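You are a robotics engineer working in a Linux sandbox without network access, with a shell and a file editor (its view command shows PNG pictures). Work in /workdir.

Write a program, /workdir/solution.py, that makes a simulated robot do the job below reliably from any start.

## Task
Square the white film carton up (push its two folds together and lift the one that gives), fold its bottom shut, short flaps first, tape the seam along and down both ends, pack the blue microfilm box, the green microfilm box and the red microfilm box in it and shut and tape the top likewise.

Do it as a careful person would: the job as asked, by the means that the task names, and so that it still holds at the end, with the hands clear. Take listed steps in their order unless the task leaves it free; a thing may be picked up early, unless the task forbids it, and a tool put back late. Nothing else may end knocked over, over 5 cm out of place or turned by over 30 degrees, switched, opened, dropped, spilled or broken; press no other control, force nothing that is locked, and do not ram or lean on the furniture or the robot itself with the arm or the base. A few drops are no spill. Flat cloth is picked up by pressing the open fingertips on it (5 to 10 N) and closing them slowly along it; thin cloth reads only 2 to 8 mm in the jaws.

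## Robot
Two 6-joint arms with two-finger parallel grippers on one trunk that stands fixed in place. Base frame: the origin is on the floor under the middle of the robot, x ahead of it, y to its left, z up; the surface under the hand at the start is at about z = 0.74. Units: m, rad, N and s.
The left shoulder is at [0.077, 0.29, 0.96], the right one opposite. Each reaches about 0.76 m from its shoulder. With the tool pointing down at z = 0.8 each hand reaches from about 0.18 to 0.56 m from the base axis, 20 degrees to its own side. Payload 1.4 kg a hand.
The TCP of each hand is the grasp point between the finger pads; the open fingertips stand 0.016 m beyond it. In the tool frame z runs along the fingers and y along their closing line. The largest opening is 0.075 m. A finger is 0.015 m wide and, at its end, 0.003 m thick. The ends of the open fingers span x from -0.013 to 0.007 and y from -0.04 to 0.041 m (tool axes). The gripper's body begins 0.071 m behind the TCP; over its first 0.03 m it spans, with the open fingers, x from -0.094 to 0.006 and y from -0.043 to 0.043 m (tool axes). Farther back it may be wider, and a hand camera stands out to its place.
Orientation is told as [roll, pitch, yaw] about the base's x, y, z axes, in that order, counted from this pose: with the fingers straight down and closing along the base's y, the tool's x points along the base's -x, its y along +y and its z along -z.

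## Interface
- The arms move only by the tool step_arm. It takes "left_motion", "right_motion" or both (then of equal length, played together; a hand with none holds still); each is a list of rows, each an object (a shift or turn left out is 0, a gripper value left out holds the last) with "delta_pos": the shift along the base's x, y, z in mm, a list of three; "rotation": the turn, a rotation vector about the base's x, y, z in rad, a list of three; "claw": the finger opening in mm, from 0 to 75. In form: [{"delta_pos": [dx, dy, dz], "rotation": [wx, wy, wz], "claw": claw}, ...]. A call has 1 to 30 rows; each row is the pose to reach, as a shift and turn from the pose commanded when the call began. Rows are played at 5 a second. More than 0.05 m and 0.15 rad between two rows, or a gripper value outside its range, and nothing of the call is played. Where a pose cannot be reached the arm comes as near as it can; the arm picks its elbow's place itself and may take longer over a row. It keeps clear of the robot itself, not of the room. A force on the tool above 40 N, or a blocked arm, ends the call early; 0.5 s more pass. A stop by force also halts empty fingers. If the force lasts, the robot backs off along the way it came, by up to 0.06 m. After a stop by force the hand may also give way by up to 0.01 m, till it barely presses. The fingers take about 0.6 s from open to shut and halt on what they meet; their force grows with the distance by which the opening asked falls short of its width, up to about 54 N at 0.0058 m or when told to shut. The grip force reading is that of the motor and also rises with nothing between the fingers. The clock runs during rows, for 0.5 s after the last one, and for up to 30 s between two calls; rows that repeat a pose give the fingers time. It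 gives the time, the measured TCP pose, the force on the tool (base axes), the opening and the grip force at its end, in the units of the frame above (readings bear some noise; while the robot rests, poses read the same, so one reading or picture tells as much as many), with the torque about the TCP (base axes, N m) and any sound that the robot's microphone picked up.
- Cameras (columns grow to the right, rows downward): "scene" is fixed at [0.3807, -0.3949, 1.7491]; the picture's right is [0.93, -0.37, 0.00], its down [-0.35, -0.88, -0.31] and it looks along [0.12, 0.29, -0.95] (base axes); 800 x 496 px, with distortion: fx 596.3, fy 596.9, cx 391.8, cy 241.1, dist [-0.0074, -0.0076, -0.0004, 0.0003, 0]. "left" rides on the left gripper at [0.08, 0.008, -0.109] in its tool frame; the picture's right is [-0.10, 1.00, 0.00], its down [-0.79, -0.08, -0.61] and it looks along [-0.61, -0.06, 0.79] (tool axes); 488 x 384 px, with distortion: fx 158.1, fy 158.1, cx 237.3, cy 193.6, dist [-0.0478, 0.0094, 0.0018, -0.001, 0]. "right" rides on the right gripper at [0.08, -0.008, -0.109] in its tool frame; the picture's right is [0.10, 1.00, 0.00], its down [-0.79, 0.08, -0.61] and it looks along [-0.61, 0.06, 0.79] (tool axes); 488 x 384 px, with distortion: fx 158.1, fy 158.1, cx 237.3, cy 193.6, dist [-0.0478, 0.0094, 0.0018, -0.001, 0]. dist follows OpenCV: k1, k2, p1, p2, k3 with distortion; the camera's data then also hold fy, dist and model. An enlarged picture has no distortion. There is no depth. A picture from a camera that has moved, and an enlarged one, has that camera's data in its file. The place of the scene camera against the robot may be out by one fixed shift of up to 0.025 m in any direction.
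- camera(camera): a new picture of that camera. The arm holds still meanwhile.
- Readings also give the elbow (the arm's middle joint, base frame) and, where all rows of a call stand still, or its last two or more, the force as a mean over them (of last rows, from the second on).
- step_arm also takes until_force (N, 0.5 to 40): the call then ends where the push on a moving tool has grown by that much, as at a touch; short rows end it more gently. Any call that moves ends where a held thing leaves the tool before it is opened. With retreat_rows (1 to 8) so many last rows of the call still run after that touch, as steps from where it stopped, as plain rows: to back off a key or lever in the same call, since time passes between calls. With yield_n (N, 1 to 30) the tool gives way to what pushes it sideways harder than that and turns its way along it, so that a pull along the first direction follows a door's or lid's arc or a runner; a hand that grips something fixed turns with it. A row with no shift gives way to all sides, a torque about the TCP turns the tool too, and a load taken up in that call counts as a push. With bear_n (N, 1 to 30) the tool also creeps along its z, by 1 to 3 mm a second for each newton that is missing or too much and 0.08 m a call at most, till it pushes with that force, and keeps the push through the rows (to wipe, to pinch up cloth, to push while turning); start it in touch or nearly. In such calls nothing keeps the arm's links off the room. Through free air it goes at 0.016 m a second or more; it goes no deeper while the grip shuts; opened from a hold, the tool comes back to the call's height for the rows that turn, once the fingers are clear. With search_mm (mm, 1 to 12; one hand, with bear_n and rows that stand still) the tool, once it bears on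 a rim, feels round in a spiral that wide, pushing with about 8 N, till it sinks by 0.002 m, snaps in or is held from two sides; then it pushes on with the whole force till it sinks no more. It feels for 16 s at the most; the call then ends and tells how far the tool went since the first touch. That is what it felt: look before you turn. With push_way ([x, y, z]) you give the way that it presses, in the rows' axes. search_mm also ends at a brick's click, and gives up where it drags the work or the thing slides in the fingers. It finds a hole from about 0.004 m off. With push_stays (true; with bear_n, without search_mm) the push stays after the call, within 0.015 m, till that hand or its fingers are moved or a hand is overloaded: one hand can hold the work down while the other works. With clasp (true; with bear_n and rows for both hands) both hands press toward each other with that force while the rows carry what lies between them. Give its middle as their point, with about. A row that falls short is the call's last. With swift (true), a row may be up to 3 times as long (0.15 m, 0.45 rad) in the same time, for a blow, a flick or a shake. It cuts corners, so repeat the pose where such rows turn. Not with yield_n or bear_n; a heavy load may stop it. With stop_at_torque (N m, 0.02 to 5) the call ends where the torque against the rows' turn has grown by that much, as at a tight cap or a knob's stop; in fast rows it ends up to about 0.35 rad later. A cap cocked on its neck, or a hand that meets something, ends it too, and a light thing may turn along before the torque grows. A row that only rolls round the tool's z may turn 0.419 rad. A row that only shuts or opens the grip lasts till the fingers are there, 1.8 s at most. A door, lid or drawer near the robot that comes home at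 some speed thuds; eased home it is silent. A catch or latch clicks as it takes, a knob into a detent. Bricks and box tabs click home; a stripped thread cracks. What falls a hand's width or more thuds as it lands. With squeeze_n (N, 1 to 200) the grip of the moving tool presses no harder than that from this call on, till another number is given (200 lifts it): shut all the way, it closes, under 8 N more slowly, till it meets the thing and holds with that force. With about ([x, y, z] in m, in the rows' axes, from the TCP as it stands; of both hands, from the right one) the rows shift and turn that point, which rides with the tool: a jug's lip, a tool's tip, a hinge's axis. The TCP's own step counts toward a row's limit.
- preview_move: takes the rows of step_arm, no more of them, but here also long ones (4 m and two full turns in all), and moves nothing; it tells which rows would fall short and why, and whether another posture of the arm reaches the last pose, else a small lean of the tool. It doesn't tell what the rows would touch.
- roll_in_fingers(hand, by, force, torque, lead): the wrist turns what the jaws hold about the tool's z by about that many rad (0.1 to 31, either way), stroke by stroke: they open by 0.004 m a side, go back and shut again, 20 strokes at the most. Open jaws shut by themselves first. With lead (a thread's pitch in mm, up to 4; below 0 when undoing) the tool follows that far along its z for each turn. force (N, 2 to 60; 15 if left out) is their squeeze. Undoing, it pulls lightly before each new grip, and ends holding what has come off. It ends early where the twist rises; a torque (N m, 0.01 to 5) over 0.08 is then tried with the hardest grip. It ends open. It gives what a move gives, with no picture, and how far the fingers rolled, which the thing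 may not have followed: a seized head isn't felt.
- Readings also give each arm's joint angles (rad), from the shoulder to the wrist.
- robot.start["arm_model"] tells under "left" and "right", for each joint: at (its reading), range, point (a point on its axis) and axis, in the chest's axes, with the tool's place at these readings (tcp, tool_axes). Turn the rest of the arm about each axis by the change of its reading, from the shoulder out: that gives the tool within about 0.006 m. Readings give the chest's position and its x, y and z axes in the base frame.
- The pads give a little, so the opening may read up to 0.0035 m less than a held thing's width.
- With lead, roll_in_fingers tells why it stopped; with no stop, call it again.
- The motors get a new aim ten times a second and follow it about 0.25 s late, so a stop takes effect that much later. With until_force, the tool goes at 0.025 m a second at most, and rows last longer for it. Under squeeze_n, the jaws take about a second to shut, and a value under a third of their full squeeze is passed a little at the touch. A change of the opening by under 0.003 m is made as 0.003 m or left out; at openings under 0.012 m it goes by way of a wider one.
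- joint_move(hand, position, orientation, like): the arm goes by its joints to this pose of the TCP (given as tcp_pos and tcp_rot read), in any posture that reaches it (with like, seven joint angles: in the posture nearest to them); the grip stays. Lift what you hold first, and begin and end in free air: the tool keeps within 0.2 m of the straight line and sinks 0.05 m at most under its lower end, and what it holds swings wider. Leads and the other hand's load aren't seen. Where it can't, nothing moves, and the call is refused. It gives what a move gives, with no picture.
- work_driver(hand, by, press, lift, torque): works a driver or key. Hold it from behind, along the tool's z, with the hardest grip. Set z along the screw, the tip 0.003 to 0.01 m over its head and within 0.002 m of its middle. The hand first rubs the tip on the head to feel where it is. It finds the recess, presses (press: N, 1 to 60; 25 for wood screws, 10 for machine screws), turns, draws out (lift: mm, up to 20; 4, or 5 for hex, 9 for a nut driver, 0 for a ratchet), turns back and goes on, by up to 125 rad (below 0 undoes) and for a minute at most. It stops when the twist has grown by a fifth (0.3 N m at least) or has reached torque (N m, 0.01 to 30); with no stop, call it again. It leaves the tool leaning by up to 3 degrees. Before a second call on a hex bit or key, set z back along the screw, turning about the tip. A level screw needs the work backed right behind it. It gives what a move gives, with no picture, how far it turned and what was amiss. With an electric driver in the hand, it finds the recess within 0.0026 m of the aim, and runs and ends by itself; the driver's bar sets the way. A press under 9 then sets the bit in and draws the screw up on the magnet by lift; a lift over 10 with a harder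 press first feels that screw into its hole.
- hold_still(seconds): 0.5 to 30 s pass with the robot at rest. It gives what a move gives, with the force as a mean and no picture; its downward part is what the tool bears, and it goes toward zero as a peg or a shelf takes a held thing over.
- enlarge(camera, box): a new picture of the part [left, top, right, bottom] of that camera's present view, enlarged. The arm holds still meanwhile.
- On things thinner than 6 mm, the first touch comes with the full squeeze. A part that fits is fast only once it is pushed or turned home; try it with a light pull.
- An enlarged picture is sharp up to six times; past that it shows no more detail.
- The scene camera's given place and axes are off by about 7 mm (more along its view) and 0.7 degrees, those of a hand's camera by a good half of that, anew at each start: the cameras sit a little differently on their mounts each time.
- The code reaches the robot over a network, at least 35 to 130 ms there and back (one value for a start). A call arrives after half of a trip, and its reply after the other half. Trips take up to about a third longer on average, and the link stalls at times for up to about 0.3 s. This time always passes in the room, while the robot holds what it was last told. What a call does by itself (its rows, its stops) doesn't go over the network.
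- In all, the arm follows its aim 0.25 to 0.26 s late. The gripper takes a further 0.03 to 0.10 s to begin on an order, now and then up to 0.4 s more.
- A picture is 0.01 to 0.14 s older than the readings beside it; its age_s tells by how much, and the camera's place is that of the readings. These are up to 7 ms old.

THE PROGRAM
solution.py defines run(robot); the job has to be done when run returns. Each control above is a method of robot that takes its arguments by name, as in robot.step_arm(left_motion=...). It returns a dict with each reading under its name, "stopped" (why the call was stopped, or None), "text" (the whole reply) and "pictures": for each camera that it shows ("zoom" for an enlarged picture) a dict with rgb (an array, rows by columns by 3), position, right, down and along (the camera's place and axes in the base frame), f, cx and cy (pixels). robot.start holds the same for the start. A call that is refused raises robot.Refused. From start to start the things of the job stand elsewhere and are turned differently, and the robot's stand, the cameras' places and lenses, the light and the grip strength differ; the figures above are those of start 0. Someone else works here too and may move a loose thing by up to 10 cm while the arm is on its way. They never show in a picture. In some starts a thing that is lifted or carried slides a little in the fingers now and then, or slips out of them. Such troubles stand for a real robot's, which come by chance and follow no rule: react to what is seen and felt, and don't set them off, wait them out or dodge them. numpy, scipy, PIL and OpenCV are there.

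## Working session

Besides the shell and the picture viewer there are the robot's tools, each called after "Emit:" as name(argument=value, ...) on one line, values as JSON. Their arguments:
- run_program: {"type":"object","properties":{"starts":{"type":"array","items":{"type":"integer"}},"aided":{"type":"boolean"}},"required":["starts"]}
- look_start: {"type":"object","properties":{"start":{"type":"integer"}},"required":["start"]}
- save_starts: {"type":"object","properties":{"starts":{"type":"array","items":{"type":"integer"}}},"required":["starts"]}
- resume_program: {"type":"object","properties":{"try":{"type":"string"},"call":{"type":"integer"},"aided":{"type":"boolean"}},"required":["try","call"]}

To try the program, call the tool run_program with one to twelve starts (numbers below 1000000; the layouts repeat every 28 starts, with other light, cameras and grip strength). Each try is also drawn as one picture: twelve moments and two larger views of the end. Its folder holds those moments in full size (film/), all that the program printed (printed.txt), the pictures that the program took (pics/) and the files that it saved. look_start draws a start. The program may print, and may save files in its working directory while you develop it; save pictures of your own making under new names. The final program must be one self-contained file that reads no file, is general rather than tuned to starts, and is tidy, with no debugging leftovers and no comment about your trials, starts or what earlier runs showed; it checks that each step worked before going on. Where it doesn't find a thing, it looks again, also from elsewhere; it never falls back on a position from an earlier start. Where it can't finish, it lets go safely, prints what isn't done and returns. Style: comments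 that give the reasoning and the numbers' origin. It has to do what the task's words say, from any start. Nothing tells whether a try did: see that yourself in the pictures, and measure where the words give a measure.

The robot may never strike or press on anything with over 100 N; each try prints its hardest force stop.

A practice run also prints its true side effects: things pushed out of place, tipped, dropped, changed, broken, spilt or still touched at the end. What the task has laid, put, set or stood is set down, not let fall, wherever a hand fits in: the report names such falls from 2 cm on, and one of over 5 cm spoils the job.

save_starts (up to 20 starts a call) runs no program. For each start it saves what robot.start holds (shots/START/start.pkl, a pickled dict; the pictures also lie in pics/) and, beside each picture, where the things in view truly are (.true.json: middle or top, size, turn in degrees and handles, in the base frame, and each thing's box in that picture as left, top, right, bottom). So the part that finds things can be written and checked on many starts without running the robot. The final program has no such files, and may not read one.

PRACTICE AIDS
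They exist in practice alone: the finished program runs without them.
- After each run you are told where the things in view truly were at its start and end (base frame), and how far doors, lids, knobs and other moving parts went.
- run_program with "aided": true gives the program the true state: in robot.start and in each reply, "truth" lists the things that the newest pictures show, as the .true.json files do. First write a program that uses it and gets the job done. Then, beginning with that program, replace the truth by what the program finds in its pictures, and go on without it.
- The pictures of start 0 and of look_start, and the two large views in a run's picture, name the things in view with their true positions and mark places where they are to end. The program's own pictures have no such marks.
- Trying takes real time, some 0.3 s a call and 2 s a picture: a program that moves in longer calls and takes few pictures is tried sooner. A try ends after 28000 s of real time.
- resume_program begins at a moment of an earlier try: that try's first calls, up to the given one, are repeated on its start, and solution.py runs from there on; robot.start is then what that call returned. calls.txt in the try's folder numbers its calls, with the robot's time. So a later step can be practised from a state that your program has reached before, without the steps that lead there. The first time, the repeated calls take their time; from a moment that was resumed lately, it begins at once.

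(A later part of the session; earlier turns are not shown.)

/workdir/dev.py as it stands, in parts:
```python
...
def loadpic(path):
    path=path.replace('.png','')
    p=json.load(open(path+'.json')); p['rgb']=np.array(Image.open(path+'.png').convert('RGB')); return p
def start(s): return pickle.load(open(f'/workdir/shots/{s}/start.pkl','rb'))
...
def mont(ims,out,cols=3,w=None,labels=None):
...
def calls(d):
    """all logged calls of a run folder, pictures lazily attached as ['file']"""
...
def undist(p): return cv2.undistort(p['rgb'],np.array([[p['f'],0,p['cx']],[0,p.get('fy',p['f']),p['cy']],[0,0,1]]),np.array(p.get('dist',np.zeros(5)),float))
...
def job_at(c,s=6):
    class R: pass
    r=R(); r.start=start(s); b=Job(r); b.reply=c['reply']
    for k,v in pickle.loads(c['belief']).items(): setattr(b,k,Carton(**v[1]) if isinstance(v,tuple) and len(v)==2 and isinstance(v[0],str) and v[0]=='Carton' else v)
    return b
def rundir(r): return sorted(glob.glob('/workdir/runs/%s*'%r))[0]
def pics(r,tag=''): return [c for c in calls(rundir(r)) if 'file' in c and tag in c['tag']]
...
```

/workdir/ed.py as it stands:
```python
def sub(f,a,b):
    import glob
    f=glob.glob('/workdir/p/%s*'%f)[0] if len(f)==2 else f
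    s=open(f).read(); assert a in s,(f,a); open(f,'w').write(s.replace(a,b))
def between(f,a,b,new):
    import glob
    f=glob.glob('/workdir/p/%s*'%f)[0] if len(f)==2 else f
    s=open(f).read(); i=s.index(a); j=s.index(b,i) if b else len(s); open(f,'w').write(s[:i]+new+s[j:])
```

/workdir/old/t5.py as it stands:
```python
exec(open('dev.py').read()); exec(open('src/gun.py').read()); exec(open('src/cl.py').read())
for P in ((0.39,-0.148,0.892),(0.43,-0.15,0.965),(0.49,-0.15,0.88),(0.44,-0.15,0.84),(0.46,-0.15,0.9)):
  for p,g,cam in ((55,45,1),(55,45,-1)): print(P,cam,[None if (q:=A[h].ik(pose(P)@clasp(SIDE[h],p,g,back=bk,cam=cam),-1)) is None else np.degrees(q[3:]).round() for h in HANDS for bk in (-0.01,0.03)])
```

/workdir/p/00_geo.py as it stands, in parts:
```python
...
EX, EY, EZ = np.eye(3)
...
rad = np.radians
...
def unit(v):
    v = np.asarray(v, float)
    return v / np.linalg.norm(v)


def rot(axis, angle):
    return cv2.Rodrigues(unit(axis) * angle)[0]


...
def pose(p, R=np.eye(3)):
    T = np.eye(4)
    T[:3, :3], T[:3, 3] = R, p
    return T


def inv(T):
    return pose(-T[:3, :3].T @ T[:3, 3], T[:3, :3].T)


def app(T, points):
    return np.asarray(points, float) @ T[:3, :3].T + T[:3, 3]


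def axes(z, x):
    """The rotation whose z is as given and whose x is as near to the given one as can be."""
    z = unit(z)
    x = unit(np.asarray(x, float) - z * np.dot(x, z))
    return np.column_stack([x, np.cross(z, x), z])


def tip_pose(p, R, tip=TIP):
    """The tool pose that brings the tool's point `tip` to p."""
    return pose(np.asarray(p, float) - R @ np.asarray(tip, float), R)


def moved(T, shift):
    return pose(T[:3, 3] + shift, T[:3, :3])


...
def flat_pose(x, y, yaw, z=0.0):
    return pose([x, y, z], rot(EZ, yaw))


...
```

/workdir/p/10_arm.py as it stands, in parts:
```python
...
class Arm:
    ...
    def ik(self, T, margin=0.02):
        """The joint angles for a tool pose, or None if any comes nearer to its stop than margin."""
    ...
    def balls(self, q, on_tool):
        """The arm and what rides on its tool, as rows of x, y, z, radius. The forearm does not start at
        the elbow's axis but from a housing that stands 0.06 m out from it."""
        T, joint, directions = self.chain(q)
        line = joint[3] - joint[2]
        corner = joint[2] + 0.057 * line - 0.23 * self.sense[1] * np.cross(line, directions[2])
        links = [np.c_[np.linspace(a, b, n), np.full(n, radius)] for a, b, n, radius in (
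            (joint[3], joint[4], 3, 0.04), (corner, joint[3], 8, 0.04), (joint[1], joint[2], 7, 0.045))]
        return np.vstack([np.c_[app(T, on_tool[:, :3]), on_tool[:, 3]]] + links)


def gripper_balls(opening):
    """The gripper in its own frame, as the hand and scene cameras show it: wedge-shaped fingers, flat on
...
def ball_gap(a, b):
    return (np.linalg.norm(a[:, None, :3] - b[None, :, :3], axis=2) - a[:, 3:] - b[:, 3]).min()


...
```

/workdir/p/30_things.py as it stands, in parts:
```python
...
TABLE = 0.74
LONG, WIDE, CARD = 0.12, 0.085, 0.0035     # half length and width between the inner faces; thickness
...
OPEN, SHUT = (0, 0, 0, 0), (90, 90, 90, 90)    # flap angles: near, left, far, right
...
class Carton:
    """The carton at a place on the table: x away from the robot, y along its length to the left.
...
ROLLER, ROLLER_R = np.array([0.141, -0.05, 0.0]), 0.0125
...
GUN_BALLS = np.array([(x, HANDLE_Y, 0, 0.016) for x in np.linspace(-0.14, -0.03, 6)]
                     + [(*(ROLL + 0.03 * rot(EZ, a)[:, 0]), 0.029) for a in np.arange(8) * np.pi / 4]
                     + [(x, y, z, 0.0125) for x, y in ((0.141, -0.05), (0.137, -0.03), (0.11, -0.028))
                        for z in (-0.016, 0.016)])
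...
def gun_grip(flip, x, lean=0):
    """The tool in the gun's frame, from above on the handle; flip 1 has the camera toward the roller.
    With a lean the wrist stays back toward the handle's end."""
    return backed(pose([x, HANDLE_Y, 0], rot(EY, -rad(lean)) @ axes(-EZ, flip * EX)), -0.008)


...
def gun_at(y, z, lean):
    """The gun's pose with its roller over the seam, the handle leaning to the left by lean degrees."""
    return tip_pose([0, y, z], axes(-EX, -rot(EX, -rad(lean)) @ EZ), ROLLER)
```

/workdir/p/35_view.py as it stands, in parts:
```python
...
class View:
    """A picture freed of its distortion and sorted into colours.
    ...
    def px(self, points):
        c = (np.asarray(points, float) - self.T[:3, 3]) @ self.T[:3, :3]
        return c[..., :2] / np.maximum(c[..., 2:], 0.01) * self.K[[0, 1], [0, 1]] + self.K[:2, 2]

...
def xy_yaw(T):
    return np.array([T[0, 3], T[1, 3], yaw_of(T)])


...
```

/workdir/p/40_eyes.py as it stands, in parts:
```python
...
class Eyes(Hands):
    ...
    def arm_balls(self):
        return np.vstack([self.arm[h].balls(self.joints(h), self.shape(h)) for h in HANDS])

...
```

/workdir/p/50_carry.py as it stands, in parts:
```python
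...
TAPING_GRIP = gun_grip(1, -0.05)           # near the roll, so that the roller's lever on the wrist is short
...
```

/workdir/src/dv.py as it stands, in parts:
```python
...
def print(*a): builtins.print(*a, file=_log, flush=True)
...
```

View /workdir/v/a.jpg

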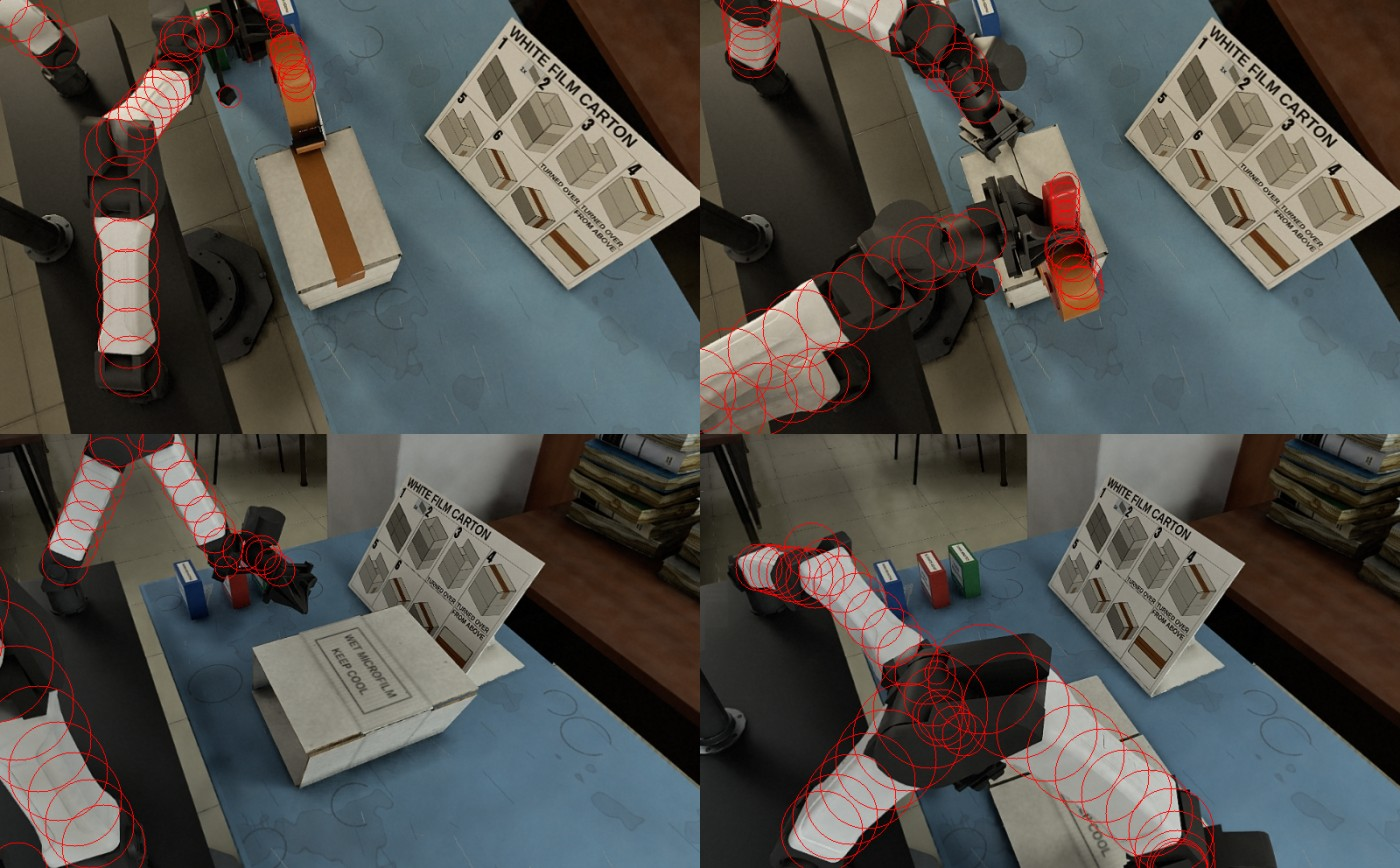

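```bash
cd /workdir; python3 - <<'E'
from ed import *
sub('10',"""            (joint[3], joint[4], 3, 0.04), (corner,""","""            (joint[4], joint[4] + 0.07 * motor, 3, 0.033), (joint[3], joint[4], 3, 0.04),
            (corner,""")
sub('10',"""        links = [np.c_""","""        motor = unit(np.cross(directions[3], joint[4] - joint[3])) * self.sense[2]
        links = [np.c_""")
sub('10',"""the elbow's axis but from a housing that stands 0.06 m out from it.""","""the elbow's axis but from a housing 0.06 m out from it; the fifth joint's motor stands out, too.""")
E
python3 - <<'E'
exec(open('dev.py').read())
P=[c for c in calls(rundir('071')) if c['belief'] and 'scene' in c['file']]
Q=[c for c in calls(rundir('054_start3')) if c['belief'] and 'scene' in c['file']]
ims=[]
for c,s in ((P[5],0),(Q[-2],3)):
  b=job_at(c,s); p=loadpic(c['file']); v=View(p,b.fix,b.bare); im=undist(p)
  B=b.arm_balls()
  for (u,w),r,d in zip(v.px(B[:,:3]),B[:,3],(B[:,:3]-v.T[:3,3])@v.T[:3,2]):
    if r>0.03 and r<0.04: cv2.circle(im,(int(u),int(w)),int(r*v.K[0,0]/d),(255,0,0),1)
  ims.append(im[:330,100:520])
mont(ims,'a.jpg',2,560)
E
```

```text
(no output)
```

View /workdir/v/a.jpg

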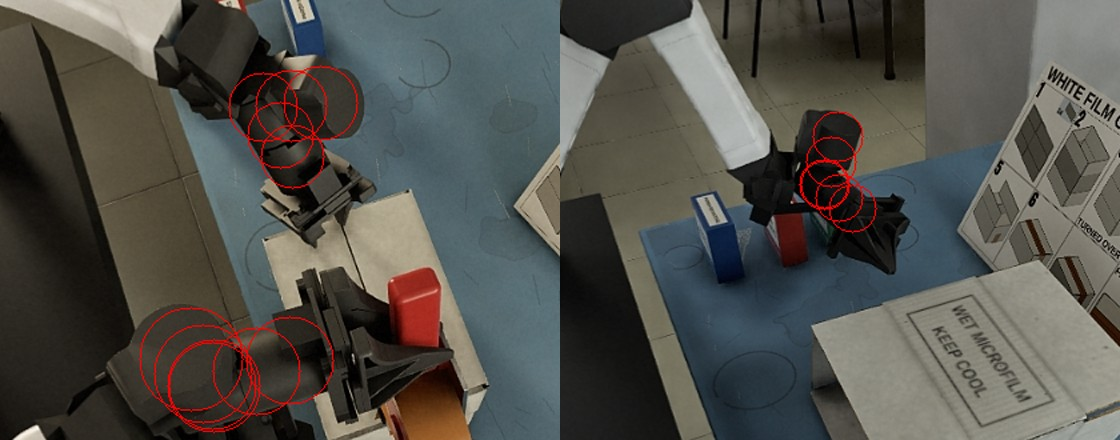

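```bash
cd /workdir; cat > t6.py <<'E'
exec(open('dev.py').read())
grip=TAPING_GRIP; G=gripper_balls(0.022); back=inv(grip); load=np.c_[app(back,GUN_BALLS[:,:3]),GUN_BALLS[:,3]]
wall,lid=LONG+CARD+ROLLER_R,CARD+ROLLER_R
pts=[(0.113,lid,88),(wall,0,90),(wall,-0.055,95)]
cases=[]
for x in (0.43,0.475):
  for lower in (OPEN,SHUT):
    top=Carton(flat_pose(x,-0.16,rad(3),TABLE),True,lower=lower).top()
    R=[];U=[]
    for p in pts:
        T=top@moved(gun_at(*p),0.012*EX)@grip; q=A['right'].ik(T,-0.3)
        R.append(A['right'].balls(q,G[G[:,3]>0])); U.append(np.c_[app(T,load[:,:3]),load[:,3]])
    cases.append((top,np.vstack(R),np.vstack(U)))
L=gripper_balls(0); L=np.vstack([L[L[:,3]>0],L[L[:,3]==0][::6]])
res=[]
for x,y,head,lean,roll in itertools.product((-0.045,0.0,0.045,0.065),(-0.03,0.0,0.03,0.06),range(-75,1,15),(20,28,36,44),range(-120,121,30)):
    z=rot(EZ,rad(head))@np.array([math.sin(rad(lean)),0,-math.cos(rad(lean))])
    R=axes(z,rot(EZ,rad(head))@-EX)@rot(EZ,rad(roll))
    g=9;m=9;u=9;el=9
    for top,B,U in cases:
        q=A['left'].ik(top@tip_pose([x,y,CARD],R),0.1); q2=A['left'].ik(top@tip_pose([x,y,CARD+0.03],R),0.05)
        if q is None or q2 is None: g=-1;break
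        b=A['left'].balls(q,L); g=min(g,ball_gap(b,B)); u=min(u,ball_gap(b,U)); m=min(m,np.minimum(q-A['left'].lo,A['left'].hi-q).min())
        el=min(el,(b[:len(L),2]-b[:len(L),3])[L[:,2]<-0.04].min()-top[2,3])
    if g>0 and u>0.02 and el>0.015: res.append((round(g*1e3),round(u*1e3),x,y,head,lean,roll,round(np.degrees(m))))
res.sort(reverse=True)
for lean in (20,28,36,44): print([r for r in res if r[5]==lean][:6])
E
python3 t6.py
```

```text
[(19, 29, -0.045, 0.06, -75, 20, 90, 7)]
[(37, 34, -0.045, 0.03, -45, 28, -60, 30), (34, 37, -0.045, 0.06, -60, 28, -30, 27), (33, 23, -0.045, 0.03, -45, 28, -90, 21), (32, 43, -0.045, 0.06, -45, 28, -30, 30), (28, 40, -0.045, 0.06, -30, 28, -30, 28), (26, 37, -0.045, 0.03, -30, 28, -60, 29)]
[(44, 28, 0.0, 0.06, -30, 36, -30, 41), (37, 24, -0.045, 0.03, -60, 36, -60, 46), (36, 37, -0.045, 0.03, -60, 36, -30, 42), (35, 30, 0.0, 0.06, -30, 36, 0, 37), (33, 34, -0.045, 0.0, -60, 36, -60, 41), (33, 26, 0.0, 0.06, -15, 36, -30, 35)]
[(45, 22, -0.045, 0.0, -75, 44, -60, 51), (36, 30, -0.045, 0.0, -75, 44, -30, 49), (33, 21, 0.0, 0.0, -60, 44, -30, 44), (31, 36, 0.0, 0.0, -60, 44, 0, 43), (29, 32, 0.0, 0.0, -45, 44, -30, 50), (27, 22, 0.0, 0.06, -30, 44, -30, 59)]
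```

```bash
cd /workdir; cat > t6.py <<'E'
exec(open('dev.py').read())
from scipy.optimize import minimize
def study(by,yaw,gx,gl):
    grip=gun_grip(1,gx,gl); G=gripper_balls(0.022); back=inv(grip); load=np.c_[app(back,GUN_BALLS[:,:3]),GUN_BALLS[:,3]]
    wall,lid=LONG+CARD+ROLLER_R,CARD+ROLLER_R
    pts=[(0.113,lid,88),(wall,-0.055,95)]
    cases=[]; mr=9
    for x in (0.43,0.475):
      for lower in (OPEN,SHUT):
        top=Carton(flat_pose(x,by,rad(yaw),TABLE),True,lower=lower).top()
        R=[];U=[]
        for p in pts+[(-wall-0.03,-0.055,-25),(-0.11,0.03,10)]:
            T=top@moved(gun_at(*p),0.012*EX)@grip; q=A['right'].ik(T,-0.3)
            if q is None: return print(by,yaw,gx,gl,'unreachable')
            mr=min(mr,np.minimum(q-A['right'].lo,A['right'].hi-q).min())
            if p in pts: R.append(A['right'].balls(q,G[G[:,3]>0])); U.append(np.c_[app(T,load[:,:3]),load[:,3]])
        cases.append((top,np.vstack(R),np.vstack(U)))
    L=gripper_balls(0); L=np.vstack([L[L[:,3]>0],L[L[:,3]==0][::6]])
    def f(p):
        x,y,head,lean,roll=p[0]/1e3,p[1]/1e3,*p[2:]
        z=rot(EZ,rad(head))@np.array([math.sin(rad(lean)),0,-math.cos(rad(lean))])
        R=axes(z,rot(EZ,rad(head))@-EX)@rot(EZ,rad(roll)); g=9
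        for top,B,U in cases:
            q=A['left'].ik(top@tip_pose([x,y,CARD],R),0.15)
            if q is None: return 1
            b=A['left'].balls(q,L); g=min(g,ball_gap(b,B),ball_gap(b,U)+0.02)
        return -g+max(0,lean-33)*0.01+max(0,abs(x)-0.065)+max(0,y-0.09)
    best=min((minimize(f,p,method='Nelder-Mead',options=dict(maxfev=160,initial_simplex=np.array(p)+np.vstack([np.zeros(5),np.diag([15,15,12,-4,15])]))) for p in ([-45,30,-45,30,-60],[0,60,-30,33,-30],[-45,60,-70,25,90])),key=lambda r:r.fun)
    print(by,yaw,gx,gl,'gap %.0f'%(-1e3*best.fun),best.x.round(),'right margin %.0f'%np.degrees(mr))
for a in [(-0.16,3,-0.05,0),(-0.12,3,-0.05,0),(-0.08,3,-0.05,0),(-0.2,3,-0.05,0),(-0.16,10,-0.05,0),(-0.16,-5,-0.05,0),(-0.16,3,-0.08,0),(-0.16,3,-0.05,15),(-0.16,3,-0.06,-15)]: study(*a)
E
python3 t6.py
```

```text
-0.16 3 -0.05 0 gap 51 [-16.  66. -42.  32. -26.] right margin 17
-0.12 3 -0.05 0 unreachable
-0.08 3 -0.05 0 unreachable
-0.2 3 -0.05 0 gap 41 [-50.  65. -66.  33. -51.] right margin 18
-0.16 10 -0.05 0 gap 47 [-51.  64. -56.  32. -39.] right margin 20
-0.16 -5 -0.05 0 unreachable
-0.16 3 -0.08 0 unreachable
-0.16 3 -0.05 15 unreachable
-0.16 3 -0.06 -15 unreachable
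```

```bash
cd /workdir; cat t5.py; python3 - <<'E'
import pickle,numpy as np
exec(open('dev.py').read())
L=pickle.load(open('layouts.pkl','rb'))
print([(n,round(L[n]['front'],3),round(L[n]['left'],2),round(L[n]['leaflet'][0,3]-0.0965,2),xy_yaw(L[n]['carton']).round(2).tolist()) for n in sorted(L)])
print(np.degrees(A['left'].lo),np.degrees(A['left'].hi))
E
```

```text
exec(open('dev.py').read())
def mid(xl,xs,y,yaw,phi,low):
    a=rad(phi); h=low*math.sin(a)+(WIDE+CARD)*math.cos(a)
    return flat_pose(xl+(xs-xl)*phi/90,y,rad(yaw),TABLE+h+0.006)@pose([0,0,0],rot(EY,a))
C=Carton(np.eye(4)); M0=C.middle()
for low in (WALL+FLAP,):
 for xl,xs in ((0.445,0.43),(0.535,0.475)):
  for y,yaw,dz in ((-0.16,0,-0.02),(-0.08,0,-0.02),(-0.04,0,-0.02),(0,0,-0.02),(0,0,0),(-0.16,10,-0.02)):
    print('low',low,'x',xl,xs,y,yaw,dz)
    for h in HANDS:
        o=[]
        for phi in (0,15,30,45,60,75,90):
            M=mid(xl,xs,y,yaw,phi,low); ok=[];ok2=[]
            X=M@pose([0,0,-WIDE-CARD])
            room=Room({**{k:(X@T,hf) for k,(T,hf) in C.plates().items() if k in('flap 0 1','flap 2 1')},"table": (pose([0.7, 0, TABLE - 0.05]), (0.54, 1, 0.05))})
            for th in range(-30,131,5):
                T=M@pose([-0.128,SIDE[h]*(LONG+CARD/2),dz],rot(EY,rad(th-phi))@axes(EX,-EZ))
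                q=A[h].ik(T,0.1)
                if q is not None:
                    ok.append(th)
                    if room.gaps(A[h].balls(q,gripper_balls(0.02))).min()>0.005: ok2.append(th)
            o.append('%d:%s%s'%(phi,(min(ok),max(ok)) if ok else None,[min(ok2),max(ok2)] if ok2 else None))
        print('  ',h,*o)
print(A['right'].lo,A['right'].hi)
[(0, np.float64(0.299), np.float64(0.45), np.float64(0.75), [0.48, -0.14, 0.1]), (3, np.float64(0.191), np.float64(0.5), np.float64(0.66), [0.36, -0.09, 0.55])]
[-148.  -88.    2.  -88.    2. -118.] [173. 118. 175.  88. 178. 118.]
```

```bash
cd /workdir; cat > t6.py <<'E'
exec(open('dev.py').read())
def cl(side,slant,pitch):
    z = rot(EY, rad(pitch)) @ [math.cos(rad(slant)), -side * math.sin(rad(slant)), 0]
    return tip_pose(np.zeros(3), axes(z, -side * EY), (0.005, 0, 0.016))
G=gripper_balls(0)
for y in (0,):
  for slant in (70,75,80):
    for (x,z,back) in ((0.365,0.89,0.03),(0.365,0.89,0),(0.41,0.89,0.03),(0.42,0.97,0),(0.47,0.97,0),(0.445,0.895,0.03),(0.54,0.895,0.03)):
        o=[]
        for p in range(-10,91,10):
            T=pose([x,y+LONG+CARD+back,z])@cl(1,slant,p); q=A['left'].ik(T,-0.3)
            if q is None: o.append('  --  '); continue
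            m=np.degrees(np.minimum(q-A['left'].lo,A['left'].hi-q)); B=A['left'].balls(q,G); B=B[B[:,1]+B[:,3]>0.28]
            o.append('%3.0f/%d/%3.0f'%(m.min(),m.argmin()+1,1e3*((B[:,2]-B[:,3]).min()-0.838)))
        print(slant,x,z,back,*o)
E
python3 t6.py; python3 t5.py | sed -n '10,12p;28,30p'
```

```text
70 0.365 0.89 0.03   --     --     8/4/ -1  11/5/ -9  12/5/-14  13/5/-18  14/5/-21  15/5/-21  17/5/-20  18/5/-16  19/5/-11
70 0.365 0.89 0   --     --     1/4/ 15  16/5/ 18  16/5/ 19  16/5/ 18  17/5/ 18  17/5/ 17  17/5/ 17  18/5/ 17  18/5/ 17
70 0.41 0.89 0.03   --    -5/4/  7  11/5/ -1  12/5/ -9  12/5/-14  13/5/-18  14/5/-21  16/5/-21  17/5/-20  18/5/-16  19/5/-11
70 0.42 0.97 0  -2/4/ 75  13/4/ 77  16/5/ 77  16/5/ 77  16/5/ 77  17/5/ 77  17/5/ 77  17/5/ 77  17/5/ 77  18/5/ 77  18/5/ 77
70 0.47 0.97 0   6/4/ 75  16/5/ 77  16/5/ 77  16/5/ 77  17/5/ 77  17/5/ 77  17/5/ 77  17/5/ 77  18/5/ 77  18/5/ 77  18/5/ 77
70 0.445 0.895 0.03   --     2/4/ 12  12/5/  4  12/5/ -4  13/5/ -9  14/5/-13  15/5/-16  16/5/-16  17/5/-15  18/5/-11  19/5/ -6
70 0.54 0.895 0.03   5/4/ -3  13/5/ 12  13/5/  4  13/5/ -4  14/5/ -9  14/5/-13  15/5/-16  16/5/-16  17/5/-15  18/5/-11  18/4/ -6
75 0.365 0.89 0.03   --     --     5/5/ -3   6/5/-12   7/5/-19   8/5/-25  10/5/-29  11/5/-30  12/5/-29  14/5/-27  15/5/-22
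75 0.365 0.89 0   --     --     4/4/ 12  11/5/ 12  11/5/ 12  11/5/ 11  12/5/  9  12/5/  7  12/5/  6  13/5/  5  13/5/  5
75 0.41 0.89 0.03   --    -2/4/  7   6/5/ -3   7/5/-12   8/5/-19   9/5/-25  10/5/-29  11/5/-30  12/5/-29  13/5/-27  14/5/-22
75 0.42 0.97 0   1/4/ 77  11/5/ 77  11/5/ 77  11/5/ 77  11/5/ 77  12/5/ 77  12/5/ 77  12/5/ 77  12/5/ 77  13/5/ 77  13/5/ 77
75 0.47 0.97 0   9/4/ 77  11/5/ 77  11/5/ 77  11/5/ 77  12/5/ 77  12/5/ 77  12/5/ 77  12/5/ 77  13/5/ 77  13/5/ 77  13/5/ 77
75 0.445 0.895 0.03   --     6/4/ 12   7/5/  2   7/5/ -7   8/5/-14   9/5/-20  10/5/-24  11/5/-25  12/5/-24  13/5/-22  14/5/-17
75 0.54 0.895 0.03   7/4/ -2   8/5/ 12   8/5/  2   8/5/ -7   9/5/-14  10/5/-20  10/5/-24  11/5/-25  12/5/-24  13/5/-22  14/4/-17
80 0.365 0.89 0.03   --    -7/4/ 12   1/5/  9   2/5/  6   3/5/  4   4/5/  1   6/5/ -3   7/5/-15   8/5/-25   9/5/-33  11/5/-40
80 0.365 0.89 0   --    -8/4/ 12   6/5/  9   6/5/  6   6/5/  4   7/5/  1   7/5/ -1   7/5/ -3   7/5/ -5   8/5/ -6   8/5/-12
80 0.41 0.89 0.03   --     1/4/ 12   2/5/  9   3/5/  6   3/5/  4   5/5/  1   6/5/ -1   7/5/ -8   8/5/-19   9/5/-28  10/5/-36
80 0.42 0.97 0   3/4/ 77   6/5/ 77   6/5/ 77   6/5/ 77   7/5/ 77   7/5/ 77   7/5/ 77   7/5/ 77   8/5/ 75   8/5/ 74   8/5/ 70
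80 0.47 0.97 0   6/5/ 77   6/5/ 77   6/5/ 77   7/5/ 77   7/5/ 77   7/5/ 77   7/5/ 77   7/5/ 77   8/5/ 75   8/5/ 74   8/5/ 72
80 0.445 0.895 0.03   --     2/5/ 17   2/5/ 14   3/5/ 11   4/5/  9   5/5/  6   6/5/  4   7/5/  2   8/5/-10   9/5/-20  10/5/-29
80 0.54 0.895 0.03   3/5/ -4   3/5/ 17   3/5/ 14   4/5/ 11   4/5/  9   5/5/  6   6/5/  4   7/5/  2   8/5/ -2   8/5/-13   5/4/-23
low 0.14300000000000002 x 0.445 0.43 0 0 -0.02
   left 0:(15, 125)[20, 20] 15:(10, 115)[10, 35] 30:(5, 100)[5, 50] 45:(0, 90)[0, 65] 60:(-5, 80)[-5, 80] 75:(-5, 75)[5, 75] 90:(-5, 75)[20, 75]
   right 0:(15, 125)[20, 20] 15:(10, 115)[10, 35] 30:(5, 100)[5, 50] 45:(0, 90)[0, 65] 60:(-5, 80)[-5, 80] 75:(-5, 75)[5, 75] 90:(-5, 75)[20, 75]
low 0.14300000000000002 x 0.535 0.475 0 0 -0.02
   left 0:(15, 105)[20, 20] 15:(10, 100)[10, 35] 30:(0, 90)[0, 50] 45:(-5, 85)[-5, 65] 60:(-5, 75)[-5, 75] 75:(-10, 75)[5, 75] 90:(-10, 70)[20, 70]
   right 0:(15, 105)[20, 20] 15:(10, 100)[10, 35] 30:(0, 90)[0, 50] 45:(-5, 85)[-5, 65] 60:(-5, 75)[-5, 75] 75:(-10, 75)[5, 75] 90:(-10, 70)[20, 70]
```

```bash
cd /workdir; python3 - <<'E'
exec(open('dev.py').read())
f=open(rundir('071')+'/calls.pkl','rb'); K={}
try:
    while 1:
        c=pickle.load(f)
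        for k,v in c['reply'].items():
            if k not in K or 'heard' in k: K[k]=v
except EOFError: pass
print([k for k in K], K.get('heard'))
S=start(3); p=S['pictures']['scene']
C=pics('054_start3'); im=loadpic(C[-2]['file'])['rgb']
im=loadpic(pics('071')[-1]['file'])['rgb']
mont([im[10:340,480:800],im[230:380,310:470]],'a.jpg',2,700)
E
```

```text
['stopped', 'time_s', 'left_tcp_pos', 'left_tcp_rot', 'left_ft_force', 'left_ft_torque', 'left_width', 'left_finger_force', 'left_joint angles', 'left_elbow', 'right_tcp_pos', 'right_tcp_rot', 'right_ft_force', 'right_ft_torque', 'right_width', 'right_finger_force', 'right_joint angles', 'right_elbow', 'chest position', 'chest axes', 'arm_model', "left joints allow a turn about the tool's z of", "right joints allow a turn about the tool's z of", 'truth', 'pictures', 'taken', 'left_mean force', 'right_mean force', 'heard', 'left hand out of reach, approached as far as the arm can'] rip
```

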